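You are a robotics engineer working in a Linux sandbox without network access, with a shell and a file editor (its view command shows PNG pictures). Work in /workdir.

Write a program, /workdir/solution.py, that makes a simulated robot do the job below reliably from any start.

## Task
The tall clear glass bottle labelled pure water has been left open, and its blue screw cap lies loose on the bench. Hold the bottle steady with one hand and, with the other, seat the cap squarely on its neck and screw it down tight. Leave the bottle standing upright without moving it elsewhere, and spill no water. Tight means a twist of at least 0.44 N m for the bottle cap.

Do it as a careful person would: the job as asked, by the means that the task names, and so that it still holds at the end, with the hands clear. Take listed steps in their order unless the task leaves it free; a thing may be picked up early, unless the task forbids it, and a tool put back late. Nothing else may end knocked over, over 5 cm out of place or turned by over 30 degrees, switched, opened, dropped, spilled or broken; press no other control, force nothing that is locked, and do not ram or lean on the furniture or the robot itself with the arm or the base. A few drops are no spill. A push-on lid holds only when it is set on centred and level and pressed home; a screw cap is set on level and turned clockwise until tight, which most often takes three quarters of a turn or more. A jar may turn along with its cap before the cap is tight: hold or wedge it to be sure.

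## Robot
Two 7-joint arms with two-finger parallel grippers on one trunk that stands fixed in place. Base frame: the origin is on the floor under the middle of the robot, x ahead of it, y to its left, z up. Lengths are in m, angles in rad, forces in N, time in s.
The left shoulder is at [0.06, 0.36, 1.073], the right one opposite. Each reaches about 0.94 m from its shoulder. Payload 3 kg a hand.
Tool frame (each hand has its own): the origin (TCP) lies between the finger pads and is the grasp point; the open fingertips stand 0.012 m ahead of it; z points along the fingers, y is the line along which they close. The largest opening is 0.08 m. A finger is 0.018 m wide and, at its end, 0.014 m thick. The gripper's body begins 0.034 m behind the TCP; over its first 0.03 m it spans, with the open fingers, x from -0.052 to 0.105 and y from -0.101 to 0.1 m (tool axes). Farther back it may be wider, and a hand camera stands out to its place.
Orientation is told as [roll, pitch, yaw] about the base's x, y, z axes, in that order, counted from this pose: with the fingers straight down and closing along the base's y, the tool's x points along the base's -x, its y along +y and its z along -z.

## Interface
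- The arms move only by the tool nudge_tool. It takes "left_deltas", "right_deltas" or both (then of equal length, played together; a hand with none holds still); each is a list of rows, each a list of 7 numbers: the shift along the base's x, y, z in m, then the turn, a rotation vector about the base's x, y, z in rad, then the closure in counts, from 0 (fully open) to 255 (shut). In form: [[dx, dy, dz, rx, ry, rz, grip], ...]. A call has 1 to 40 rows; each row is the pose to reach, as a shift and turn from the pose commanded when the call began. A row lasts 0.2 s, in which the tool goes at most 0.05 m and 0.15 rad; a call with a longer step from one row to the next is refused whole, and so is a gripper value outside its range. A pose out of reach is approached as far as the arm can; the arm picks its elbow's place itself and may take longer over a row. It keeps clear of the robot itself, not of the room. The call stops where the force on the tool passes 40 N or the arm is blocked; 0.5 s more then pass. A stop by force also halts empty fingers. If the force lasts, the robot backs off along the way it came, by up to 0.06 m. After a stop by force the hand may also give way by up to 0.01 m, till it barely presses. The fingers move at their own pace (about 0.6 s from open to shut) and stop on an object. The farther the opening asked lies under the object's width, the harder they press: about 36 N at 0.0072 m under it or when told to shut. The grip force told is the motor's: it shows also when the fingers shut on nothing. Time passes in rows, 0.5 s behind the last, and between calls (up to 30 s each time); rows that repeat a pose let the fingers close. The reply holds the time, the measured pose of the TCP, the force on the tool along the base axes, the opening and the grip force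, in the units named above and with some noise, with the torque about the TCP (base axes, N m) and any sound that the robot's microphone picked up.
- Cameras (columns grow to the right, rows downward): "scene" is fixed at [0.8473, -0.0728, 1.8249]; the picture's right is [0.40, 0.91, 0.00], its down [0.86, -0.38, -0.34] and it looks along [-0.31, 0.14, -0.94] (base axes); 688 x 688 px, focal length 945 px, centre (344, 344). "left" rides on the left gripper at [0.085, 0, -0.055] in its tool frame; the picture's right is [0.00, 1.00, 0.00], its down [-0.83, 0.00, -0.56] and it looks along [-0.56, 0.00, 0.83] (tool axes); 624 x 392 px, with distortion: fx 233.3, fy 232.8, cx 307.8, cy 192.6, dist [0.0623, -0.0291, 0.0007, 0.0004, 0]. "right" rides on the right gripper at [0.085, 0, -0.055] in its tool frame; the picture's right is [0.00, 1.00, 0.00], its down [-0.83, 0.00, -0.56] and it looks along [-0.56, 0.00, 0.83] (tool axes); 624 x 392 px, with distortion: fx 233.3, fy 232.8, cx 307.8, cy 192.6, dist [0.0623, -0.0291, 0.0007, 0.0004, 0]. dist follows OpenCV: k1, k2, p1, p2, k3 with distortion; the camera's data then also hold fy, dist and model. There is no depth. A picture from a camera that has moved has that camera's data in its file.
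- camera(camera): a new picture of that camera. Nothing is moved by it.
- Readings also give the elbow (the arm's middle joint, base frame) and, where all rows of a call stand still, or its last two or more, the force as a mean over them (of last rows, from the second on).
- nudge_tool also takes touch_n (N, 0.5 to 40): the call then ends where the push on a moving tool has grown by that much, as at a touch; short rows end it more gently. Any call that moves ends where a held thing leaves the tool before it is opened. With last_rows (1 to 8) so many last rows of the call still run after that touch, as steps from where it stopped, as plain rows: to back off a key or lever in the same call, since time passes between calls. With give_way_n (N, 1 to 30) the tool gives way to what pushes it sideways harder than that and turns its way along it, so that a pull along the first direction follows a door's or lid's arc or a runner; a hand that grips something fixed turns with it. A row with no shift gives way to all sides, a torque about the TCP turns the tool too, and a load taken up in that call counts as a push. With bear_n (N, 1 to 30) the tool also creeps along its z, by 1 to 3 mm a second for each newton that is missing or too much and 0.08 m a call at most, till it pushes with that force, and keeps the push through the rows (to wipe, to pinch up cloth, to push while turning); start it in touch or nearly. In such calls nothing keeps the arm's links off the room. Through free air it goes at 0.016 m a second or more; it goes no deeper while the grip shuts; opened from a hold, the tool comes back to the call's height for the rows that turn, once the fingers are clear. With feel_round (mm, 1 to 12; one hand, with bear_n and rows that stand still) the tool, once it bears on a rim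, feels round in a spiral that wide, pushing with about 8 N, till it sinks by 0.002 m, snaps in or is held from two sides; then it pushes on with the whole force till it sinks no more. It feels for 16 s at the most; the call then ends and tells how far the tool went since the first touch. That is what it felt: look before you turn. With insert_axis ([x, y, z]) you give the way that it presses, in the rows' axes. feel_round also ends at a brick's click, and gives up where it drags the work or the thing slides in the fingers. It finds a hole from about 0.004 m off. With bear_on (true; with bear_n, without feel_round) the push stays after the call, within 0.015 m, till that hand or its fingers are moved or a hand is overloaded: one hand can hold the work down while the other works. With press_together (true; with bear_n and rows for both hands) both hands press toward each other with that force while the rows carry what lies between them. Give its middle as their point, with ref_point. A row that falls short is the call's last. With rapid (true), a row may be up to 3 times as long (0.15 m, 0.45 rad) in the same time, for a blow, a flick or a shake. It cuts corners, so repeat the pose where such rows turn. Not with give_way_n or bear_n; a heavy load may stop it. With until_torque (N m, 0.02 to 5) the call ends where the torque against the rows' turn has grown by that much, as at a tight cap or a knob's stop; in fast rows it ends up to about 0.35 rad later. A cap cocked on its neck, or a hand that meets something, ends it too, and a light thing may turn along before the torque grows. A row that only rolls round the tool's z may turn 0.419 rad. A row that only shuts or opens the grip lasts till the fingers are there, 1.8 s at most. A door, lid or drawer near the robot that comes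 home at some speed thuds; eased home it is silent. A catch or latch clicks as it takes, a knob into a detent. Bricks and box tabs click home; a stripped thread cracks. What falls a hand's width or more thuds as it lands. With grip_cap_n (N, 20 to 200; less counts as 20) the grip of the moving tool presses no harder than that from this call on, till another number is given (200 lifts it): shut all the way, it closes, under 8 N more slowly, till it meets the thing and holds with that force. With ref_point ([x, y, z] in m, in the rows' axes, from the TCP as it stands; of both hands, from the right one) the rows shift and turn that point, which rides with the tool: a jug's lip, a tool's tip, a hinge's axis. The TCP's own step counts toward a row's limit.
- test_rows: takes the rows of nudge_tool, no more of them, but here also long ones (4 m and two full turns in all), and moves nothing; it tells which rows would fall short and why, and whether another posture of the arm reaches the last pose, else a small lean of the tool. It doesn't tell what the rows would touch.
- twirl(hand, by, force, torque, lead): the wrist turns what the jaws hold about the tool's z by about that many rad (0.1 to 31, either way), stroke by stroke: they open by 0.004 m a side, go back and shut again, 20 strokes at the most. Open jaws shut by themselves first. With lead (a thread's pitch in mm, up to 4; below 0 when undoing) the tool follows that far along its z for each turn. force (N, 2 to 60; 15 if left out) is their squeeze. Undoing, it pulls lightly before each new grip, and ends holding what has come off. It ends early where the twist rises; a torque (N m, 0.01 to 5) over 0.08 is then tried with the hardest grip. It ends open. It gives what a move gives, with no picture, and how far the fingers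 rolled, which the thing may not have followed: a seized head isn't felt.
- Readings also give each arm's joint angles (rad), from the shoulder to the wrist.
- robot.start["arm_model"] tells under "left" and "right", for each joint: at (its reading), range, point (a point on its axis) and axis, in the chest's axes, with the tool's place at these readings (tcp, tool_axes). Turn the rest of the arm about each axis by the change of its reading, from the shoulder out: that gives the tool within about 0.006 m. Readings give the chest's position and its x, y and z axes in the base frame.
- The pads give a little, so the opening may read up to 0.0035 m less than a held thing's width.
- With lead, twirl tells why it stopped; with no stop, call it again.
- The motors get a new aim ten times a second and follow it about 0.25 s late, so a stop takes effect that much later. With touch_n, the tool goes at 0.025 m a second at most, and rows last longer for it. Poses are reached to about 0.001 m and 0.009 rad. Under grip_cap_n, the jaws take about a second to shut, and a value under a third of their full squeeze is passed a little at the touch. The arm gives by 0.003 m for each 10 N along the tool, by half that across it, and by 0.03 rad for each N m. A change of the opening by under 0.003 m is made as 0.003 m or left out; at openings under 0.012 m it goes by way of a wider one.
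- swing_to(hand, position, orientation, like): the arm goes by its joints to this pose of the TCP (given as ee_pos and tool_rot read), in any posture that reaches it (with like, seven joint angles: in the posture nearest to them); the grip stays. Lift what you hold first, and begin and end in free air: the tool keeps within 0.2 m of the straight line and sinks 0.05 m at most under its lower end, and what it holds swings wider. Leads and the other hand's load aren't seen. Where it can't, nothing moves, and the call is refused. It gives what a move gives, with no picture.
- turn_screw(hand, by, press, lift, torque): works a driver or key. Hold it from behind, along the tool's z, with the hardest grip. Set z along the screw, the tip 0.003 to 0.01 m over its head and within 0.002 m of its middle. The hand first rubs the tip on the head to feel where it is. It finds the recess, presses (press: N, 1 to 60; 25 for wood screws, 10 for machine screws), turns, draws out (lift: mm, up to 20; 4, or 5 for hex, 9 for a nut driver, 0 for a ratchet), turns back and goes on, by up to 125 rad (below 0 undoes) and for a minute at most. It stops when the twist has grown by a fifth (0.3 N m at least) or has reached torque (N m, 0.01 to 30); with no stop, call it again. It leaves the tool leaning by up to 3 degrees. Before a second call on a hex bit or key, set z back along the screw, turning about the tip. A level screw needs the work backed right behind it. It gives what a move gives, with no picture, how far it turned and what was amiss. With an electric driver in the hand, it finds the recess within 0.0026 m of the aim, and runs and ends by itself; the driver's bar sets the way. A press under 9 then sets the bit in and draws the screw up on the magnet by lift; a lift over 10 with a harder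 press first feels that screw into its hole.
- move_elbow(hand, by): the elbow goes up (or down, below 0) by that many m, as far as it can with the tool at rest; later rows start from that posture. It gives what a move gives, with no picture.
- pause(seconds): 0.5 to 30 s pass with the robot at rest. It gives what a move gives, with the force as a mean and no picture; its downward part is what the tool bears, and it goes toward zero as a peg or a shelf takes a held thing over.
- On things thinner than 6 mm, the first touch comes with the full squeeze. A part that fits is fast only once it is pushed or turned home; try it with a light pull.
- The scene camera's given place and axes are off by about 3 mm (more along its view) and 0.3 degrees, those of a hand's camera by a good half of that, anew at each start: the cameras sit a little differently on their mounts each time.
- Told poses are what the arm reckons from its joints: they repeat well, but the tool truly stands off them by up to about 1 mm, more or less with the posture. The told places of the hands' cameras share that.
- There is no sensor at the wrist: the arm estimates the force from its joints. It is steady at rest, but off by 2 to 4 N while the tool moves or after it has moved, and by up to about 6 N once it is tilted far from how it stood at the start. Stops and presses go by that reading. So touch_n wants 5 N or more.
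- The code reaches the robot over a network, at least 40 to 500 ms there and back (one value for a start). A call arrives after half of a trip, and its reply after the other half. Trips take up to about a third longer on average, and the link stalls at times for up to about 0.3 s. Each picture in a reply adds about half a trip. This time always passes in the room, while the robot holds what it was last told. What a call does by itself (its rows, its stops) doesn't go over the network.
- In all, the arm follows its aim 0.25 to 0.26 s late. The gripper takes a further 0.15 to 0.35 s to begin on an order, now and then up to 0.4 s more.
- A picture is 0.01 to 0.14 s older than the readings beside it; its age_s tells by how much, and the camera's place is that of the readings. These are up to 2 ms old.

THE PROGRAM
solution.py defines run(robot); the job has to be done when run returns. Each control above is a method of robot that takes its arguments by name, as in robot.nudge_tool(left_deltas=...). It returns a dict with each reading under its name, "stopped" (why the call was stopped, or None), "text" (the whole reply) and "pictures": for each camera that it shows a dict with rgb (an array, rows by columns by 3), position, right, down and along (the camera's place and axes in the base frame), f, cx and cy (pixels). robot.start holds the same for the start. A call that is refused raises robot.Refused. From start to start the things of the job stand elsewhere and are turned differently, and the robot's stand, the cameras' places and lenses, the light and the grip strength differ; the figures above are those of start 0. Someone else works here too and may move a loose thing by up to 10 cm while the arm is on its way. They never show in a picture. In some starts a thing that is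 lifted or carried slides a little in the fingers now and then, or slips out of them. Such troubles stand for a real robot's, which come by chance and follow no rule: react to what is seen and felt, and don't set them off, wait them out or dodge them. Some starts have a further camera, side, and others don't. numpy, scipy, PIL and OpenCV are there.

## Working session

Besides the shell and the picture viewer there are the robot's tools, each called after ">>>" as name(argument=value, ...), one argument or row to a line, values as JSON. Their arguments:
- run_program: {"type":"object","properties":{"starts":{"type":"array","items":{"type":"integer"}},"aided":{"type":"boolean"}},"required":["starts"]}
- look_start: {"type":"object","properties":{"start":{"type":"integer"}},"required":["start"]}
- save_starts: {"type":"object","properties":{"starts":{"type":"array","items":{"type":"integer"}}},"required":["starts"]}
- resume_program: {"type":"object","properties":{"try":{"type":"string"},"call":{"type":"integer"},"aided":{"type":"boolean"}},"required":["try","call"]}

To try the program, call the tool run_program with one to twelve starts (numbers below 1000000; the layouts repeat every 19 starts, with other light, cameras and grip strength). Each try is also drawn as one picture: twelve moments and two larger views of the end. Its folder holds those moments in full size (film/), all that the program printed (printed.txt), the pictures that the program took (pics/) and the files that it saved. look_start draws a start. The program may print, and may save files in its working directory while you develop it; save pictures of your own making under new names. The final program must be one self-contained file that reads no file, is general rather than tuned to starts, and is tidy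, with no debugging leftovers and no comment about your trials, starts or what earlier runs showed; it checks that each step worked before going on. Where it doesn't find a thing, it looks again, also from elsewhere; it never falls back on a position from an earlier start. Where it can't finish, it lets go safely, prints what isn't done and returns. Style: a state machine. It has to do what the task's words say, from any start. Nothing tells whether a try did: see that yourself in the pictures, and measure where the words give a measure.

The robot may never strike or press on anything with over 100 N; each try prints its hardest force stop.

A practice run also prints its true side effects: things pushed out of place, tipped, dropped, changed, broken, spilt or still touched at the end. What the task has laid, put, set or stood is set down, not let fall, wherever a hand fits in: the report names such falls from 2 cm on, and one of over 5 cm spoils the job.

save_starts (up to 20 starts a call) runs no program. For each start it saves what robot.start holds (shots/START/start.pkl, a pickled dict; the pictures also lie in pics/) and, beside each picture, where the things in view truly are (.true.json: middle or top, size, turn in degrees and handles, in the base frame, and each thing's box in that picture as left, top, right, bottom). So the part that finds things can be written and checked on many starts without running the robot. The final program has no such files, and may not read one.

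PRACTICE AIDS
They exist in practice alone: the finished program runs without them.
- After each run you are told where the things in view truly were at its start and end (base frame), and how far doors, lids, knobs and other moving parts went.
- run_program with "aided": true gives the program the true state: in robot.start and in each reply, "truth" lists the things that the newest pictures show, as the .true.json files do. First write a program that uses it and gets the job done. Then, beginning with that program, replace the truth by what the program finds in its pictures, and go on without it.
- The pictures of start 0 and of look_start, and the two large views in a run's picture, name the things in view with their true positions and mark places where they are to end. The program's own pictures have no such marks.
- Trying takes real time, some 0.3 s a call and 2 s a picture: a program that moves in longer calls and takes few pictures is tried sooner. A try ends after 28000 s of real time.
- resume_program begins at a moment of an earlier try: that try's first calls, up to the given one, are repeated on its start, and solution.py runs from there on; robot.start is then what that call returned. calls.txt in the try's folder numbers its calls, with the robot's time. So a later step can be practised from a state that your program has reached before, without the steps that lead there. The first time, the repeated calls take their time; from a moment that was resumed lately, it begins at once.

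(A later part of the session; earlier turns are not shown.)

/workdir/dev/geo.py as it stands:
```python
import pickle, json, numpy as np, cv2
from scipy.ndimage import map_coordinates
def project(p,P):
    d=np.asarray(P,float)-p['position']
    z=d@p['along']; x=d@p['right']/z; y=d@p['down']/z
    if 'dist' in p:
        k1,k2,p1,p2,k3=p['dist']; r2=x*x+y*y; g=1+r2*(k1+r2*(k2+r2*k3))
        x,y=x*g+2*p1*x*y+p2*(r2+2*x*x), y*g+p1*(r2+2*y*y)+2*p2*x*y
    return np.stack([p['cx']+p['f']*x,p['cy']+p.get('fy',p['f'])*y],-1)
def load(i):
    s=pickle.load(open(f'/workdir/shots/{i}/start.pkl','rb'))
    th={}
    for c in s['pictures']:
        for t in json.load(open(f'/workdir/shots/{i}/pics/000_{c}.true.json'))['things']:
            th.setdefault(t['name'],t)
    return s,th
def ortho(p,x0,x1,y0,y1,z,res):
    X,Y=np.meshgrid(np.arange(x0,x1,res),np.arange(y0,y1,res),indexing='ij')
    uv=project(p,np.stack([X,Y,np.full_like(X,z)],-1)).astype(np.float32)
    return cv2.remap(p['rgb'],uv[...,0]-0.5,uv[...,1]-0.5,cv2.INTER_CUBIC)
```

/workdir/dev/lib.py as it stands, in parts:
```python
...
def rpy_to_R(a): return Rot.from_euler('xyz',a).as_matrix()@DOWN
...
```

```bash
mkdir -p /workdir/dev/src; cd /workdir/dev; cat > src/1_head.py <<'E'
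"""Screw the blue cap onto the pure-water bottle: one hand holds, the other caps.

The glass hardly shows in a picture, so the bottle is found by the round surface of its water.
Lengths are in m, angles in rad, places in the robot's base frame unless said otherwise.
"""
from collections import namedtuple

import cv2
import numpy as np
from scipy.ndimage import map_coordinates
from scipy.optimize import least_squares, minimize
from scipy.spatial.transform import Rotation

# The things of the job.
BENCH_Z = 0.860
WATER_Z, WATER_RADIUS = BENCH_Z + 0.078, 0.037
BODY_RADIUS, NECK_RADIUS = 0.039, 0.0205
SHOULDER_Z, NECK_Z, RIM_Z = BENCH_Z + 0.112, BENCH_Z + 0.142, BENCH_Z + 0.172
CAP_RADIUS, CAP_HEIGHT = 0.0265, 0.025
SEATED_Z = RIM_Z - 0.005            # middle of the cap when it rests on the start of the thread
PITCH = 0.004
SEARCH_AREA = (0.50, 1.00, -0.55, 0.45)

UP = np.array([0.0, 0.0, 1.0])

E
cat > src/2_vision.py <<'E'

# ---------------------------------------------------------------------------- vision

# Edges of a finger as its hand's camera sees them, brighter on their outer side. Each is two
# points in tool axes, with y counted from the pad's face.
FINGER_EDGES = np.array([
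    [[0.009, 0.0090, 0.009], [0.009, 0.0092, -0.005]],
    [[0.007, 0.0084, -0.006], [-0.007, 0.0084, -0.006]],
    [[0.0096, 0.0092, -0.0095], [0.0104, 0.0163, -0.0215]],
    [[0.0105, 0.0115, -0.0245], [0.0105, 0.0113, -0.031]],
    [[0.009, 0.001, 0.0088], [0.009, 0.007, 0.0088]],
    [[-0.009, 0.007, -0.0059], [-0.009, 0.001, -0.0059]],
    [[0.009, 0.0143, -0.005], [0.009, 0.0142, 0.008]],
    [[0.0104, 0.0242, -0.0215], [0.0096, 0.0163, -0.0085]]])

Cap = namedtuple("Cap", "centre axis misfit")


def circle(count):
    angles = np.linspace(0, 2 * np.pi, count, endpoint=False)
    return np.stack([np.cos(angles), np.sin(angles), np.zeros(count)], -1)


def unit(vector):
    return vector / np.linalg.norm(vector, axis=-1, keepdims=True)


def sample(image, pixels):
    return map_coordinates(image, [pixels[..., 1], pixels[..., 0]], order=1, mode="nearest")


class View:
    """A picture with its camera; `offset` corrects the camera's place, in its own axes."""

    def __init__(self, picture, offset=(0, 0, 0)):
        self.rgb = np.asarray(picture["rgb"], np.float32)
        self.axes = np.array([picture["right"], picture["down"], picture["along"]], float)
        self.origin = np.asarray(picture["position"], float) + np.asarray(offset) @ self.axes
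        self.focal = np.array([picture["f"], picture.get("fy", picture["f"])])
        self.centre = np.array([picture["cx"], picture["cy"]]) - 0.5
        self.dist = np.asarray(picture.get("dist", np.zeros(5)), float)
        logs = np.log(cv2.GaussianBlur(self.rgb, (0, 0), 0.7) + 8)
        self.brightness = logs.mean(-1)
        self.redness = logs[..., 0] - 0.7 * logs[..., 1] - 0.3 * logs[..., 2]

    def flat(self, points):
        """Places on the ideal picture plane, one unit ahead of the camera."""
        local = (points - self.origin) @ self.axes.T
        return local[..., :2] / np.maximum(local[..., 2:], 1e-3)

    def pixels(self, points):
        x, y = np.moveaxis(np.clip(self.flat(points), -2, 2), -1, 0)
        k1, k2, p1, p2, k3 = self.dist
        r2 = x * x + y * y
        gain = 1 + r2 * (k1 + r2 * (k2 + r2 * k3))
        bent = np.stack([x * gain + 2 * p1 * x * y + p2 * (r2 + 2 * x * x),
                         y * gain + 2 * p2 * x * y + p1 * (r2 + 2 * y * y)], -1)
        return self.centre + self.focal * bent

    def shows(self, points):
        pixels = self.pixels(points)
        inside = np.all((pixels > 2) & (pixels < np.array(self.rgb.shape[1::-1]) - 3), -1)
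        return inside & (np.linalg.norm(self.flat(points), axis=-1) < 1.6)

    def unbend(self, pixels):
        matrix = np.array([[self.focal[0], 0, self.centre[0]], [0, self.focal[1], self.centre[1]], [0, 0, 1]])
        return cv2.undistortPoints(np.asarray(pixels, float).reshape(-1, 1, 2), matrix, self.dist).reshape(-1, 2)

    def on_level(self, points, height):
        """Where the lines of sight through these points meet a level plane."""
        rays = points - self.origin
        return self.origin + rays * (height - self.origin[2]) / rays[..., 2:]


def camera_offset(picture, position, rotation, opening):
    """How far a hand's camera is off its told place, judged by where it sees its fingers."""
    view = View(picture)
    slopes = np.gradient(cv2.GaussianBlur(view.brightness, (0, 0), 0.7))[::-1]
    share = np.linspace(0, 1, 10)[:, None]
    finger = FINGER_EDGES[:, :1] * (1 - share) + FINGER_EDGES[:, 1:] * share + [0, opening / 2, 0]
    points = position + np.stack([finger * [1, -1, 1], finger]) @ rotation.T
    run = np.diff(view.pixels(points[:, :, [0, -1]]), axis=2)
    outward = unit(run[..., ::-1] * [-1, 1]) * np.array([1, -1]).reshape(2, 1, 1, 1)

    def mismatch(offset_mm):
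        pixels = view.pixels(points - offset_mm @ view.axes / 1000)
        rise = sum(sample(slopes[i], pixels) * outward[..., i] for i in (0, 1))
        return -np.tanh(rise / 0.2).mean()

    steps = np.arange(-6, 6.1, 1.5)
    first = min(np.stack(np.meshgrid(steps, steps, steps), -1).reshape(-1, 3), key=mismatch)
    best = minimize(mismatch, first, method="Nelder-Mead",
                    options={"initial_simplex": first + np.vstack([np.zeros(3), np.eye(3)]), "xatol": 0.02})
    return best.x / 1000 if best.fun < -0.4 else None


def ring_scores(view, grid, cell):
    """For each place of the grid, how much it looks like a dull greenish disc of the water's size."""
    reach = int(WATER_RADIUS / cell) + 4
    across = np.mgrid[-reach:reach + 1, -reach:reach + 1] * cell
    radius = np.hypot(*across) + 1e-9
    ring = np.exp(-0.5 * ((radius - WATER_RADIUS) / 0.0012) ** 2)
    kernels = across / radius * ring / ring.sum()
    pixels, shown = view.pixels(grid), view.shows(grid)
    scores = 0
    for image, blur, noise, weight in ((view.redness, 1.0, 0.003, 0.6), (view.brightness, 0.7, 0.01, 0.4)):
        slopes = np.array(np.gradient(cv2.GaussianBlur(sample(image, pixels), (0, 0), blur)), float)
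        slopes *= shown / np.sqrt((slopes ** 2).sum(0) + noise ** 2)
        scores = scores + weight * sum(cv2.filter2D(slopes[i], -1, kernels[i]) for i in (0, 1))
    return scores


def search_water(views, area):
    """The place in the area on which the views agree best, and the sum of their scores for it."""
    cell, rim = 0.002, 0.05
    x, y = np.meshgrid(np.arange(area[0] - rim, area[1] + rim, cell),
                       np.arange(area[2] - rim, area[3] + rim, cell), indexing="ij")
    grid = np.stack([x, y, np.full_like(x, WATER_Z)], -1)
    total = 0
    for view in views:
        scores = ring_scores(view, grid, cell)
        far = np.linalg.norm(view.origin - grid.mean((0, 1))) > 0.6
        total = total + 0.9 * cv2.dilate(scores, np.ones((5, 5) if far else (3, 3))) + 0.1 * scores
    inner = (slice(round(rim / cell), -round(rim / cell)),) * 2
    best = np.unravel_index(np.argmax(total[inner]), total[inner].shape)
    return grid[inner][best], total[inner][best]


def fit_water(view, guess):
    """Fit the water's edge near a guess: its middle, and the share of the edge that was seen."""
    spokes, centre = circle(96), np.array([guess[0], guess[1], WATER_Z])
    pixel = np.linalg.norm(centre - view.origin) / view.focal[0]
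    for width in (0.004, 0.002, 0.0015):
        radii = WATER_RADIUS + np.linspace(-1, 1, 41) * (width + 2 * pixel)
        points = centre + spokes[:, None] * radii[:, None]
        pixels = view.pixels(points)
        tone = sample(view.redness, pixels) + 0.3 * sample(view.brightness, pixels)
        tone = (np.roll(tone, 1, 0) + 2 * tone + np.roll(tone, -1, 0)) / 4
        rise = np.gradient(cv2.GaussianBlur(tone, (0, 1), 0.7 * pixel / (radii[1] - radii[0])), axis=1)
        peak = rise.argmax(1)
        edge = points[np.arange(len(spokes)), peak]
        edge = edge[view.shows(edge) & (peak > 0) & (peak < len(radii) - 1)]
        if len(edge) < 20:
            return centre, 0.0

        def misses(trial):
            return np.linalg.norm(view.on_level(edge, trial[2]) - trial, axis=1) - WATER_RADIUS

        centre = least_squares(lambda c: np.append(misses(c) / pixel, (c[2] - WATER_Z) / 0.002), centre,
                               loss="cauchy", f_scale=0.7, x_scale=0.001).x
    return centre, np.sum(np.abs(misses(centre)) < pixel + 0.0003) / len(spokes)


def blue_outlines(view):
    """The outlines of the deep blue patches in a view, on its ideal picture plane."""
    rgb = cv2.GaussianBlur(view.rgb, (0, 0), 0.7)
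    excess = rgb[..., 2] - rgb[..., :2].max(-1)
    deep = (excess > 0.22 * (2 * rgb[..., 2] - excess + 10)).astype(np.uint8)
    count, labels, stats, _ = cv2.connectedComponentsWithStats(cv2.morphologyEx(deep, cv2.MORPH_OPEN, np.ones((3, 3))))
    outlines = []
    for label in range(1, count):
        if stats[label, cv2.CC_STAT_AREA] < 60:
            continue
        patch = (labels == label).astype(np.uint8)
        near = cv2.dilate(patch, np.ones((7, 7)))
        border = (patch > 0) & (cv2.erode(patch, np.ones((9, 9))) == 0)
        level = (np.percentile(excess[border], 65) + np.median(excess[(near > 0) & (patch == 0)]).clip(-10, 10)) / 2
        left, top, wide, high = cv2.boundingRect(near)
        fine = cv2.resize((excess * near)[top:top + high, left:left + wide], None, fx=4, fy=4)
        contours, _ = cv2.findContours((fine > level).astype(np.uint8), cv2.RETR_EXTERNAL, cv2.CHAIN_APPROX_NONE)
        if contours:
            outlines.append(view.unbend((max(contours, key=len)[:, 0] - 1.5) / 4 + [left, top]))
    return outlines


def cap_rims(centre, axis):
    """Points on the two round edges of a cap."""
    side = unit(np.cross(axis, [0.31, 0.83, 0.46]))
    rim = CAP_RADIUS * circle(72)[:, :2] @ [side, np.cross(axis, side)]
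    return centre + np.concatenate([rim + axis * CAP_HEIGHT / 2, rim - axis * CAP_HEIGHT / 2])


def fit_cap(view, outline, pose_of, first):
    """Fit a cap to an outline. `pose_of` turns the unknowns into the cap's middle and axis."""
    normals = circle(36)[:, :2].T
    extent = (outline @ normals).max(0)

    def misses(unknowns):
        return ((view.flat(cap_rims(*pose_of(unknowns))) @ normals).max(0) - extent) * view.focal[0]

    best = least_squares(misses, first, loss="soft_l1", x_scale="jac", diff_step=1e-5)
    size = np.ptp(outline, axis=0).mean() * view.focal[0]
    return Cap(*pose_of(best.x), np.abs(best.fun).mean() / (size + 20))


def caps_on_bench(view):
    """Each blue patch of a view that passes for the cap lying flat on the bench, best first."""
    height = BENCH_Z + CAP_HEIGHT / 2
    caps = []
    for outline in blue_outlines(view):
        ray = np.append(outline.mean(0), 1) @ view.axes
        if ray[2] < 0:
            first = view.on_level(view.origin + ray, height)[:2]
            caps.append(fit_cap(view, outline, lambda xy: (np.append(xy, height), UP), first))
    return sorted(caps, key=lambda cap: cap.misfit)
E
cat > t1.py <<'E'
exec(open('src/1_head.py').read()+open('src/2_vision.py').read())
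import json,time
from geo import load
from lib import rpy_to_R
np.set_printoptions(precision=4,suppress=True,linewidth=200)
def pic(f):
    p=json.load(open(f+'.json')); p['rgb']=cv2.imread(f+'.png')[...,::-1]; return p
s,th=load(0); off={}
for h in('left','right'):
    t=time.time(); off[h]=camera_offset(s['pictures'][h],np.array(s[h+'_ee_pos']),rpy_to_R(s[h+'_tool_rot']),s[h+'_grip_width']); print(h,off[h],time.time()-t)
d='/workdir/runs/004_start0/pics/'
for f in ['002_left','004_left','008_left']:
    for o in ((0,0,0),off['left']):
        v=View(pic(d+f),o); print(f,[(c.centre,round(c.misfit,4)) for c in caps_on_bench(v)])
for f in ['000_left','000_right','002_left','016_right','018_right','022_right','024_left','029_left','030_right']:
    for o in ((0,0,0),off[f[4:]]):
        v=View(pic(d+f),o); g,sc=search_water([v],(0.6,0.8,-0.15,0.05)); print(f,g,round(sc,2),fit_water(v,g))
for f,p in [('010_left',(0.7899,0.0996,0.9497)),('024_left',(0.6908,-0.0539,1.0645)),('029_left',(0.6912,-0.0544,1.0366))]:
    v=View(pic(d+f),off['left']); o=max(blue_outlines(v),key=len)
    c=fit_cap(v,o,lambda u:(u[:3],unit(np.array([u[3]-1,u[4]-1,1]))),[*p,1,1]); print(f,c.centre-p,c.axis,c.misfit)
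    c=fit_cap(v,o,lambda u:(u[:3],UP),p); print(f,c.centre-p,c.axis,c.misfit)
E
python3 t1.py
```

```text
left [ 0.0002 -0.0004 -0.0013] 0.1585400104522705
right [0.0007 0.002  0.0001] 0.14084839820861816
002_left [(array([0.7903, 0.0994, 0.8725]), np.float64(0.0081))]
002_left [(array([0.7897, 0.0998, 0.8725]), np.float64(0.0066))]
004_left [(array([0.7905, 0.0995, 0.8725]), np.float64(0.0077))]
004_left [(array([0.7899, 0.0999, 0.8725]), np.float64(0.0051))]
008_left [(array([0.7899, 0.0995, 0.8725]), np.float64(0.0093))]
008_left [(array([0.7896, 0.0999, 0.8725]), np.float64(0.0049))]
000_left [ 0.692 -0.054  0.938] 0.93 (array([ 0.6935, -0.0553,  0.9351]), np.float64(1.0))
000_left [ 0.692 -0.054  0.938] 0.93 (array([ 0.6923, -0.0549,  0.9362]), np.float64(1.0))
000_right [ 0.688 -0.054  0.938] 0.9 (array([ 0.689 , -0.0545,  0.9373]), np.float64(1.0))
000_right [ 0.69  -0.054  0.938] 0.91 (array([ 0.6911, -0.0535,  0.9378]), np.float64(1.0))
002_left [ 0.692 -0.052  0.938] 0.65 (array([ 0.6918, -0.0586,  0.9334]), np.float64(0.7291666666666666))
002_left [ 0.692 -0.054  0.938] 0.66 (array([ 0.6908, -0.0581,  0.9343]), np.float64(0.7291666666666666))
016_right [ 0.69  -0.052  0.938] 0.84 (array([ 0.6908, -0.052 ,  0.9375]), np.float64(0.9895833333333334))
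016_right [ 0.688 -0.056  0.938] 0.83 (array([ 0.6906, -0.0531,  0.9358]), np.float64(0.9895833333333334))
018_right [ 0.69  -0.052  0.938] 0.87 (array([ 0.6906, -0.0521,  0.9372]), np.float64(1.0))
018_right [ 0.688 -0.056  0.938] 0.87 (array([ 0.6904, -0.0533,  0.9356]), np.float64(1.0))
022_right [ 0.69  -0.054  0.938] 0.72 (array([ 0.6907, -0.0531,  0.9369]), np.float64(1.0))
022_right [ 0.688 -0.056  0.938] 0.71 (array([ 0.6905, -0.0543,  0.9353]), np.float64(1.0))
024_left [ 0.692 -0.056  0.938] 0.75 (array([ 0.6938, -0.0556,  0.9333]), np.float64(0.9583333333333334))
024_left [ 0.692 -0.054  0.938] 0.75 (array([ 0.6929, -0.0551,  0.9342]), np.float64(0.9583333333333334))
029_left [ 0.766 -0.06   0.938] 0.49 (array([ 0.7709, -0.0643,  0.9327]), np.float64(0.4375))
029_left [ 0.764 -0.06   0.938] 0.5 (array([ 0.7698, -0.0638,  0.9337]), np.float64(0.46875))
030_right [ 0.69  -0.054  0.938] 0.74 (array([ 0.6908, -0.0532,  0.9369]), np.float64(1.0))
030_right [ 0.688 -0.056  0.938] 0.73 (array([ 0.6906, -0.0544,  0.9352]), np.float64(1.0))
010_left [ 0.0011 -0.0011 -0.0125] [-0.0542 -0.0792  0.9954] 0.006195747125734451
010_left [ 0.0006 -0.0008 -0.0118] [0. 0. 1.] 0.008216804845751345
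024_left [ 0.0013 -0.0016 -0.0128] [-0.0281 -0.0351  0.999 ] 0.005839958081402829
024_left [ 0.0011 -0.0015 -0.0125] [0. 0. 1.] 0.006917382105428947
029_left [ 0.0013 -0.0012 -0.0127] [-0.0262 -0.0119  0.9996] 0.00537910827715438
029_left [ 0.0011 -0.0011 -0.0124] [0. 0. 1.] 0.005754072266497312
```

```bash
cd /workdir; ls; ls dev dev/src runs; cat dev/lib.py; cat dev/src/1_head.py; cat dev/src/2_vision.py
```

```text
dev
pics
runs
shots
solution.py
start0
dev:
a.png
b.png
crop.py
crop_left.png
crop_right.png
crop_scene.png
e1.py
e2.py
e3.py
e4.py
enh.py
fing.py
fing2.py
fing3.py
fpics.pkl
fseg.pkl
geo.py
h.py
kin.py
lib.py
ov.py
ov2.py
plan1.py
ring.py
scenes.png
src
t1.py
w.py

dev/src:
1_head.py
2_vision.py

runs:
002_start0
003_start0
004_start0
005_start0
import numpy as np, cv2, pickle, time
from scipy.spatial.transform import Rotation as Rot
np.set_printoptions(precision=4,suppress=True,linewidth=200)
DOWN=np.diag([-1.,1.,-1.])
def rpy_to_R(a): return Rot.from_euler('xyz',a).as_matrix()@DOWN
def R_to_rpy(R): return Rot.from_matrix(R@DOWN).as_euler('xyz')
def frame(az,lean,flip=False):
    """tool leaning by `lean` from straight down toward azimuth az"""
    R=Rot.from_euler('yz',[-lean,az]).as_matrix()@DOWN
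    return R@np.diag([-1.,-1.,1.]) if flip else R
class Arm:
    def __init__(s,start,hand):
        m=start['arm_model'][hand]; C=np.array(start['chest axes']).T; o=np.array(start['chest position'])
        s.at=np.array(m['at']); s.rng=np.array(m['range']); s.pt=np.array(m['point'])@C.T+o
        ax=np.array(m['axis'])@C.T; s.ax=ax/np.linalg.norm(ax,axis=1)[:,None]
        s.tcp=C@np.array(m['tcp'])+o; s.R=C@np.array(m['tool_axes']).T
    def fk(s,q):
        R=np.eye(3); t=np.zeros(3); P=[];A=[]
        Qs=Rot.from_rotvec(s.ax*(q-s.at)[:,None]).as_matrix()
        for i in range(7):
            p=R@s.pt[i]+t; P.append(p);A.append(R@s.ax[i])
            t=R@(s.pt[i]-Qs[i]@s.pt[i])+t; R=R@Qs[i]
        return R@s.tcp+t,R@s.R,np.array(P),np.array(A)
    def ik(s,p,R,q,n=80):
        q=np.array(q,float)
        for _ in range(n):
            t,Q,P,A=s.fk(q)
            e=np.r_[p-t,0.3*Rot.from_matrix(R@Q.T).as_rotvec()]
            if np.linalg.norm(e)<2e-4: return q
            J=np.vstack([np.cross(A,t-P).T,0.3*A.T])
            dq=J.T@np.linalg.solve(J@J.T+2e-4*np.eye(6),e)
            q=np.clip(q+dq*min(1,0.4/np.abs(dq).max()),s.rng[:,0]+0.02,s.rng[:,1]-0.02)
        return None
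    def sols(s,p,R,n=30,seed=0):
        g=np.random.default_rng(seed); out=[]
        for _ in range(n):
            q0=np.array([g.uniform(-1.5,1.5),g.uniform(0,1.4),g.uniform(-1.5,1.5),g.uniform(0.8,2),g.uniform(-2.6,2.6),g.uniform(0,2),g.uniform(-3.4,2)])
            q=s.ik(p,R,q0)
            if q is not None: out.append(q)
        return out
class Bot:
    def __init__(s,robot):
        s.r=robot; s.last=robot.start; s.grip={'left':0,'right':0}
    def pose(s,h): return np.array(s.last[h+'_ee_pos']),rpy_to_R(s.last[h+'_tool_rot'])
    def call(s,name,**k):
        r=getattr(s.r,name)(**k)
        if 'left_ee_pos' in r: s.last=r
        return r
    def show(s,h,tag=''):
        r=s.last
        print(tag,h,'t',r['t'],'p',r[h+'_ee_pos'],'rot',r[h+'_tool_rot'],'F',r[h+'_wrist_force'],'M',r[h+'_moment'],'w',r[h+'_grip_width'],'g',r[h+'_grip_force'],'q',r[h+'_joint angles'],'stop',r['stopped'])
    def move(s,h,p=None,R=None,step=0.03,turn=0.12,grip=None,**k):
        p0,R0=s.pose(h)
        if grip is not None: s.grip[h]=grip
        d=np.zeros(3) if p is None else np.asarray(p)-p0
        w=np.zeros(3) if R is None else Rot.from_matrix(R@R0.T).as_rotvec()
        n=int(min(40,max(1,np.ceil(np.linalg.norm(d)/step),np.ceil(np.linalg.norm(w)/turn))))
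        rows=[[*map(float,d*i/n),*map(float,w*i/n),s.grip[h]] for i in range(1,n+1)]
        return s.call('nudge_tool',**{h+'_deltas':rows},**k)
    def jaws(s,h,g,n=4,**k):
        s.grip[h]=g
        return s.call('nudge_tool',**{h+'_deltas':[[0,0,0,0,0,0,g]]*n},**k)
    def cam(s,c):
        r=s.call('camera',camera=c); return r
def true(r,name):
    for t in r.get('truth',[]):
        if t['name']==name: return t
"""Screw the blue cap onto the pure-water bottle: one hand holds, the other caps.

The glass hardly shows in a picture, so the bottle is found by the round surface of its water.
Lengths are in m, angles in rad, places in the robot's base frame unless said otherwise.
"""
from collections import namedtuple

import cv2
import numpy as np
from scipy.ndimage import map_coordinates
from scipy.optimize import least_squares, minimize
from scipy.spatial.transform import Rotation

# The things of the job.
BENCH_Z = 0.860
WATER_Z, WATER_RADIUS = BENCH_Z + 0.078, 0.037
BODY_RADIUS, NECK_RADIUS = 0.039, 0.0205
SHOULDER_Z, NECK_Z, RIM_Z = BENCH_Z + 0.112, BENCH_Z + 0.142, BENCH_Z + 0.172
CAP_RADIUS, CAP_HEIGHT = 0.0265, 0.025
SEATED_Z = RIM_Z - 0.005            # middle of the cap when it rests on the start of the thread
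PITCH = 0.004
SEARCH_AREA = (0.50, 1.00, -0.55, 0.45)

UP = np.array([0.0, 0.0, 1.0])


# ---------------------------------------------------------------------------- vision

# Edges of a finger as its hand's camera sees them, brighter on their outer side. Each is two
# points in tool axes, with y counted from the pad's face.
FINGER_EDGES = np.array([
    [[0.009, 0.0090, 0.009], [0.009, 0.0092, -0.005]],
    [[0.007, 0.0084, -0.006], [-0.007, 0.0084, -0.006]],
    [[0.0096, 0.0092, -0.0095], [0.0104, 0.0163, -0.0215]],
    [[0.0105, 0.0115, -0.0245], [0.0105, 0.0113, -0.031]],
    [[0.009, 0.001, 0.0088], [0.009, 0.007, 0.0088]],
    [[-0.009, 0.007, -0.0059], [-0.009, 0.001, -0.0059]],
    [[0.009, 0.0143, -0.005], [0.009, 0.0142, 0.008]],
    [[0.0104, 0.0242, -0.0215], [0.0096, 0.0163, -0.0085]]])

Cap = namedtuple("Cap", "centre axis misfit")


def circle(count):
    angles = np.linspace(0, 2 * np.pi, count, endpoint=False)
    return np.stack([np.cos(angles), np.sin(angles), np.zeros(count)], -1)


def unit(vector):
    return vector / np.linalg.norm(vector, axis=-1, keepdims=True)


def sample(image, pixels):
    return map_coordinates(image, [pixels[..., 1], pixels[..., 0]], order=1, mode="nearest")


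class View:
    """A picture with its camera; `offset` corrects the camera's place, in its own axes."""

    def __init__(self, picture, offset=(0, 0, 0)):
        self.rgb = np.asarray(picture["rgb"], np.float32)
        self.axes = np.array([picture["right"], picture["down"], picture["along"]], float)
        self.origin = np.asarray(picture["position"], float) + np.asarray(offset) @ self.axes
        self.focal = np.array([picture["f"], picture.get("fy", picture["f"])])
        self.centre = np.array([picture["cx"], picture["cy"]]) - 0.5
        self.dist = np.asarray(picture.get("dist", np.zeros(5)), float)
        logs = np.log(cv2.GaussianBlur(self.rgb, (0, 0), 0.7) + 8)
        self.brightness = logs.mean(-1)
        self.redness = logs[..., 0] - 0.7 * logs[..., 1] - 0.3 * logs[..., 2]

    def flat(self, points):
        """Places on the ideal picture plane, one unit ahead of the camera."""
        local = (points - self.origin) @ self.axes.T
        return local[..., :2] / np.maximum(local[..., 2:], 1e-3)

    def pixels(self, points):
        x, y = np.moveaxis(np.clip(self.flat(points), -2, 2), -1, 0)
        k1, k2, p1, p2, k3 = self.dist
        r2 = x * x + y * y
        gain = 1 + r2 * (k1 + r2 * (k2 + r2 * k3))
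        bent = np.stack([x * gain + 2 * p1 * x * y + p2 * (r2 + 2 * x * x),
                         y * gain + 2 * p2 * x * y + p1 * (r2 + 2 * y * y)], -1)
        return self.centre + self.focal * bent

    def shows(self, points):
        pixels = self.pixels(points)
        inside = np.all((pixels > 2) & (pixels < np.array(self.rgb.shape[1::-1]) - 3), -1)
        return inside & (np.linalg.norm(self.flat(points), axis=-1) < 1.6)

    def unbend(self, pixels):
        matrix = np.array([[self.focal[0], 0, self.centre[0]], [0, self.focal[1], self.centre[1]], [0, 0, 1]])
        return cv2.undistortPoints(np.asarray(pixels, float).reshape(-1, 1, 2), matrix, self.dist).reshape(-1, 2)

    def on_level(self, points, height):
        """Where the lines of sight through these points meet a level plane."""
        rays = points - self.origin
        return self.origin + rays * (height - self.origin[2]) / rays[..., 2:]


def camera_offset(picture, position, rotation, opening):
    """How far a hand's camera is off its told place, judged by where it sees its fingers."""
    view = View(picture)
    slopes = np.gradient(cv2.GaussianBlur(view.brightness, (0, 0), 0.7))[::-1]
    share = np.linspace(0, 1, 10)[:, None]
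    finger = FINGER_EDGES[:, :1] * (1 - share) + FINGER_EDGES[:, 1:] * share + [0, opening / 2, 0]
    points = position + np.stack([finger * [1, -1, 1], finger]) @ rotation.T
    run = np.diff(view.pixels(points[:, :, [0, -1]]), axis=2)
    outward = unit(run[..., ::-1] * [-1, 1]) * np.array([1, -1]).reshape(2, 1, 1, 1)

    def mismatch(offset_mm):
        pixels = view.pixels(points - offset_mm @ view.axes / 1000)
        rise = sum(sample(slopes[i], pixels) * outward[..., i] for i in (0, 1))
        return -np.tanh(rise / 0.2).mean()

    steps = np.arange(-6, 6.1, 1.5)
    first = min(np.stack(np.meshgrid(steps, steps, steps), -1).reshape(-1, 3), key=mismatch)
    best = minimize(mismatch, first, method="Nelder-Mead",
                    options={"initial_simplex": first + np.vstack([np.zeros(3), np.eye(3)]), "xatol": 0.02})
    return best.x / 1000 if best.fun < -0.4 else None


def ring_scores(view, grid, cell):
    """For each place of the grid, how much it looks like a dull greenish disc of the water's size."""
    reach = int(WATER_RADIUS / cell) + 4
    across = np.mgrid[-reach:reach + 1, -reach:reach + 1] * cell
    radius = np.hypot(*across) + 1e-9
    ring = np.exp(-0.5 * ((radius - WATER_RADIUS) / 0.0012) ** 2)
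    kernels = across / radius * ring / ring.sum()
    pixels, shown = view.pixels(grid), view.shows(grid)
    scores = 0
    for image, blur, noise, weight in ((view.redness, 1.0, 0.003, 0.6), (view.brightness, 0.7, 0.01, 0.4)):
        slopes = np.array(np.gradient(cv2.GaussianBlur(sample(image, pixels), (0, 0), blur)), float)
        slopes *= shown / np.sqrt((slopes ** 2).sum(0) + noise ** 2)
        scores = scores + weight * sum(cv2.filter2D(slopes[i], -1, kernels[i]) for i in (0, 1))
    return scores


def search_water(views, area):
    """The place in the area on which the views agree best, and the sum of their scores for it."""
    cell, rim = 0.002, 0.05
    x, y = np.meshgrid(np.arange(area[0] - rim, area[1] + rim, cell),
                       np.arange(area[2] - rim, area[3] + rim, cell), indexing="ij")
    grid = np.stack([x, y, np.full_like(x, WATER_Z)], -1)
    total = 0
    for view in views:
        scores = ring_scores(view, grid, cell)
        far = np.linalg.norm(view.origin - grid.mean((0, 1))) > 0.6
        total = total + 0.9 * cv2.dilate(scores, np.ones((5, 5) if far else (3, 3))) + 0.1 * scores
    inner = (slice(round(rim / cell), -round(rim / cell)),) * 2
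    best = np.unravel_index(np.argmax(total[inner]), total[inner].shape)
    return grid[inner][best], total[inner][best]


def fit_water(view, guess):
    """Fit the water's edge near a guess: its middle, and the share of the edge that was seen."""
    spokes, centre = circle(96), np.array([guess[0], guess[1], WATER_Z])
    pixel = np.linalg.norm(centre - view.origin) / view.focal[0]
    for width in (0.004, 0.002, 0.0015):
        radii = WATER_RADIUS + np.linspace(-1, 1, 41) * (width + 2 * pixel)
        points = centre + spokes[:, None] * radii[:, None]
        pixels = view.pixels(points)
        tone = sample(view.redness, pixels) + 0.3 * sample(view.brightness, pixels)
        tone = (np.roll(tone, 1, 0) + 2 * tone + np.roll(tone, -1, 0)) / 4
        rise = np.gradient(cv2.GaussianBlur(tone, (0, 1), 0.7 * pixel / (radii[1] - radii[0])), axis=1)
        peak = rise.argmax(1)
        edge = points[np.arange(len(spokes)), peak]
        edge = edge[view.shows(edge) & (peak > 0) & (peak < len(radii) - 1)]
        if len(edge) < 20:
            return centre, 0.0

        def misses(trial):
            return np.linalg.norm(view.on_level(edge, trial[2]) - trial, axis=1) - WATER_RADIUS

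        centre = least_squares(lambda c: np.append(misses(c) / pixel, (c[2] - WATER_Z) / 0.002), centre,
                               loss="cauchy", f_scale=0.7, x_scale=0.001).x
    return centre, np.sum(np.abs(misses(centre)) < pixel + 0.0003) / len(spokes)


def blue_outlines(view):
    """The outlines of the deep blue patches in a view, on its ideal picture plane."""
    rgb = cv2.GaussianBlur(view.rgb, (0, 0), 0.7)
    excess = rgb[..., 2] - rgb[..., :2].max(-1)
    deep = (excess > 0.22 * (2 * rgb[..., 2] - excess + 10)).astype(np.uint8)
    count, labels, stats, _ = cv2.connectedComponentsWithStats(cv2.morphologyEx(deep, cv2.MORPH_OPEN, np.ones((3, 3))))
    outlines = []
    for label in range(1, count):
        if stats[label, cv2.CC_STAT_AREA] < 60:
            continue
        patch = (labels == label).astype(np.uint8)
        near = cv2.dilate(patch, np.ones((7, 7)))
        border = (patch > 0) & (cv2.erode(patch, np.ones((9, 9))) == 0)
        level = (np.percentile(excess[border], 65) + np.median(excess[(near > 0) & (patch == 0)]).clip(-10, 10)) / 2
        left, top, wide, high = cv2.boundingRect(near)
        fine = cv2.resize((excess * near)[top:top + high, left:left + wide], None, fx=4, fy=4)
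        contours, _ = cv2.findContours((fine > level).astype(np.uint8), cv2.RETR_EXTERNAL, cv2.CHAIN_APPROX_NONE)
        if contours:
            outlines.append(view.unbend((max(contours, key=len)[:, 0] - 1.5) / 4 + [left, top]))
    return outlines


def cap_rims(centre, axis):
    """Points on the two round edges of a cap."""
    side = unit(np.cross(axis, [0.31, 0.83, 0.46]))
    rim = CAP_RADIUS * circle(72)[:, :2] @ [side, np.cross(axis, side)]
    return centre + np.concatenate([rim + axis * CAP_HEIGHT / 2, rim - axis * CAP_HEIGHT / 2])


def fit_cap(view, outline, pose_of, first):
    """Fit a cap to an outline. `pose_of` turns the unknowns into the cap's middle and axis."""
    normals = circle(36)[:, :2].T
    extent = (outline @ normals).max(0)

    def misses(unknowns):
        return ((view.flat(cap_rims(*pose_of(unknowns))) @ normals).max(0) - extent) * view.focal[0]

    best = least_squares(misses, first, loss="soft_l1", x_scale="jac", diff_step=1e-5)
    size = np.ptp(outline, axis=0).mean() * view.focal[0]
    return Cap(*pose_of(best.x), np.abs(best.fun).mean() / (size + 20))


def caps_on_bench(view):
    """Each blue patch of a view that passes for the cap lying flat on the bench, best first."""
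    height = BENCH_Z + CAP_HEIGHT / 2
    caps = []
    for outline in blue_outlines(view):
        ray = np.append(outline.mean(0), 1) @ view.axes
        if ray[2] < 0:
            first = view.on_level(view.origin + ray, height)[:2]
            caps.append(fit_cap(view, outline, lambda xy: (np.append(xy, height), UP), first))
    return sorted(caps, key=lambda cap: cap.misfit)
```

```bash
cd /workdir/dev; cat geo.py; cat t1.py; cat plan1.py; cat e3.py e4.py
```

```text
import pickle, json, numpy as np, cv2
from scipy.ndimage import map_coordinates
def project(p,P):
    d=np.asarray(P,float)-p['position']
    z=d@p['along']; x=d@p['right']/z; y=d@p['down']/z
    if 'dist' in p:
        k1,k2,p1,p2,k3=p['dist']; r2=x*x+y*y; g=1+r2*(k1+r2*(k2+r2*k3))
        x,y=x*g+2*p1*x*y+p2*(r2+2*x*x), y*g+p1*(r2+2*y*y)+2*p2*x*y
    return np.stack([p['cx']+p['f']*x,p['cy']+p.get('fy',p['f'])*y],-1)
def load(i):
    s=pickle.load(open(f'/workdir/shots/{i}/start.pkl','rb'))
    th={}
    for c in s['pictures']:
        for t in json.load(open(f'/workdir/shots/{i}/pics/000_{c}.true.json'))['things']:
            th.setdefault(t['name'],t)
    return s,th
def ortho(p,x0,x1,y0,y1,z,res):
    X,Y=np.meshgrid(np.arange(x0,x1,res),np.arange(y0,y1,res),indexing='ij')
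    uv=project(p,np.stack([X,Y,np.full_like(X,z)],-1)).astype(np.float32)
    return cv2.remap(p['rgb'],uv[...,0]-0.5,uv[...,1]-0.5,cv2.INTER_CUBIC)
exec(open('src/1_head.py').read()+open('src/2_vision.py').read())
import json,time
from geo import load
from lib import rpy_to_R
np.set_printoptions(precision=4,suppress=True,linewidth=200)
def pic(f):
    p=json.load(open(f+'.json')); p['rgb']=cv2.imread(f+'.png')[...,::-1]; return p
s,th=load(0); off={}
for h in('left','right'):
    t=time.time(); off[h]=camera_offset(s['pictures'][h],np.array(s[h+'_ee_pos']),rpy_to_R(s[h+'_tool_rot']),s[h+'_grip_width']); print(h,off[h],time.time()-t)
d='/workdir/runs/004_start0/pics/'
for f in ['002_left','004_left','008_left']:
    for o in ((0,0,0),off['left']):
        v=View(pic(d+f),o); print(f,[(c.centre,round(c.misfit,4)) for c in caps_on_bench(v)])
for f in ['000_left','000_right','002_left','016_right','018_right','022_right','024_left','029_left','030_right']:
    for o in ((0,0,0),off[f[4:]]):
        v=View(pic(d+f),o); g,sc=search_water([v],(0.6,0.8,-0.15,0.05)); print(f,g,round(sc,2),fit_water(v,g))
for f,p in [('010_left',(0.7899,0.0996,0.9497)),('024_left',(0.6908,-0.0539,1.0645)),('029_left',(0.6912,-0.0544,1.0366))]:
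    v=View(pic(d+f),off['left']); o=max(blue_outlines(v),key=len)
    c=fit_cap(v,o,lambda u:(u[:3],unit(np.array([u[3]-1,u[4]-1,1]))),[*p,1,1]); print(f,c.centre-p,c.axis,c.misfit)
    c=fit_cap(v,o,lambda u:(u[:3],UP),p); print(f,c.centre-p,c.axis,c.misfit)
from lib import *
from geo import load
s,_=load(0); arms={h:Arm(s,h) for h in('left','right')}
def stretch(h,p,z):
    d=p-0.207*z-arms[h].pt[0]; a=d@z; b=np.linalg.norm(d-a*z); return np.hypot(a,b-0.088)
def lean(h,p,span,lim=0.705):
    az=np.arctan2(*(p-arms[h].pt[0])[1::-1])
    for t in np.arange(0,1.3,0.02):
        if stretch(h,p,frame(az+span,t)[:,2])<lim: return round(np.degrees(t))
    return 99
caps={4:(.79,.1),9:(.79,.05),12:(.79,.1),17:(.74,.05)}
for i in range(19):
    s,th=load(i); b=np.array(th['pure water bottle']['centre']); c=th.get('bottle cap',{}).get('centre') or (*caps[i],0)
    print(i,b[:2],c[:2],{h:(lean(h,np.array([c[0],c[1],0.88]),0),lean(h,np.array([b[0],b[1],1.06]),0),lean(h,np.array([b[0],b[1],1.03]),0.6)) for h in arms})
    if i in(0,4,5,7,13,15,16):
      for h,A in arms.items():
        rad=np.arctan2(*(b-A.pt[0])[1::-1]); sg=1 if h=='right' else -1
        for off in(-0.3,0,0.15,0.3,0.45,0.6):
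            R=frame(rad+sg*off,np.pi/2,True); p=np.array([b[0],b[1],0.925])-0.009*R[:,2]
            S=A.sols(p,R,40)
            def sc(q):
                P=A.fk(q)[2]; return min(np.minimum(q-A.rng[:,0],A.rng[:,1]-q).min(),0.3)+3*min(P[4][2]-0.925,0.05)+min(P[3][2],1.15)
            if S:
                q=max(S,key=sc); P=A.fk(q)[2]; print('    ',h,'az %.0f off %.2f'%(np.degrees(rad+sg*off),off),q.round(2),'elbow',P[3].round(2),'wrist',P[4].round(3),'str %.3f'%np.linalg.norm(P[4]-P[0]))
            else: print('    ',h,off,'none')
def run(robot):
    B=Bot(robot); b=np.array(true(robot.start,'pure water bottle')['centre']); c=np.array(true(robot.start,'bottle cap')['centre'])
    def T(tag,h='left'):
        B.show(h,tag); print('     ',[(t['centre'],t['yaw'],t['tilt']) for t in B.last['truth'] if t['name'] in('bottle cap','pure water bottle')],[l for l in B.last['text'].split('\n') if 'sound' in l or 'heard' in l])
    L='left'; Rd=frame(-0.3,0)
    B.move(L,[c[0]-0.02,c[1],1.03],Rd); B.cam('left')
    B.move(L,[c[0],c[1],0.94],Rd); B.cam('left')
    B.move(L,[c[0],c[1],0.880],Rd); T('at cap')
    B.jaws(L,255,n=1); T('grip'); B.cam('left')
    B.move(L,[c[0],c[1],0.95],Rd); T('lift'); B.cam('left')
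    B.move(L,[b[0],b[1]+0.15,1.08],Rd); T('up')
    A=Arm(robot.start,'right'); H='right'
    az=0.8; Rh=frame(az,np.pi/2,True); u=Rh[:,2]
    ax=np.array([b[0],b[1],0])
    p=ax-0.12*u+[0,0,1.0]
    q1=A.ik(p,Rh,[-0.5135,0.7729,0.9159,2.0659,2.615,0.8336,-0.2669])
    r=B.call('swing_to',hand=H,position=p.tolist(),orientation=R_to_rpy(Rh).tolist(),like=q1.tolist())
    B.move(H,ax-0.08*u+[0,0,0.925],Rh); T('pre',H); B.cam('right')
    B.move(H,ax-0.05*u+[0,0,0.925],Rh); T('pre',H); B.cam('right')
    B.move(H,ax-0.008*u+[0,0,0.925],Rh,touch_n=8); T('in',H)
    B.jaws(H,255,n=1); T('hold',H); B.cam('right')
    b=np.array(true(B.last,'pure water bottle')['centre'])
    B.move(L,[b[0],b[1],1.065],Rd); T('over'); B.cam('left'); B.cam('right')
    B.move(L,[b[0],b[1],1.058],Rd); T('over')
    r=B.move(L,[b[0],b[1],1.02],Rd,touch_n=6,step=0.002); T('seat'); print(r['text']); B.cam('left'); B.cam('right'); B.cam('scene')
    for k in range(14):
        r=B.call('nudge_tool',left_deltas=[[0,0,0,0,0,-0.13*i,255] for i in range(1,3)]+[[0,0,0,0,0,-0.26,255]]*2,bear_n=5,until_torque=0.5); T(f'turn {k}')
    print(r['text'])
def run(robot):
    B=Bot(robot); L='left'; B.grip['right']=255
    def T(tag,h='left'):
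        r=B.last
        print(tag,r['t'],r['left_ee_pos'],r['left_tool_rot'],'F',r['left_wrist_force'],'Mz L',r['left_moment'][2],'R',r['right_moment'][2],'w',r['left_grip_width'],r['stopped'],[(t['centre'],t['yaw'],t['tilt']) for t in B.last['truth'] if t['name'] in('bottle cap','pure water bottle')],[l for l in B.last['text'].split('\n') if not l.startswith(('left_','right_','chest','t:','left joints'))])
    for s in range(2):
        B.jaws(L,58,n=1); T('open')
        B.call('nudge_tool',left_deltas=[[0,0,0,0,0,0.35*i,58] for i in range(1,11)]); T('back')
        B.jaws(L,255,n=1); T('shut')
        for k in range(34):
            r=B.call('nudge_tool',left_deltas=[[0,0,-0.00003*i,0,0,-0.05*i,255] for i in range(1,3)]); T(f'turn {k}')
            if r['left_moment'][2]>1.0: break
        if r['left_moment'][2]>1.0: break
```

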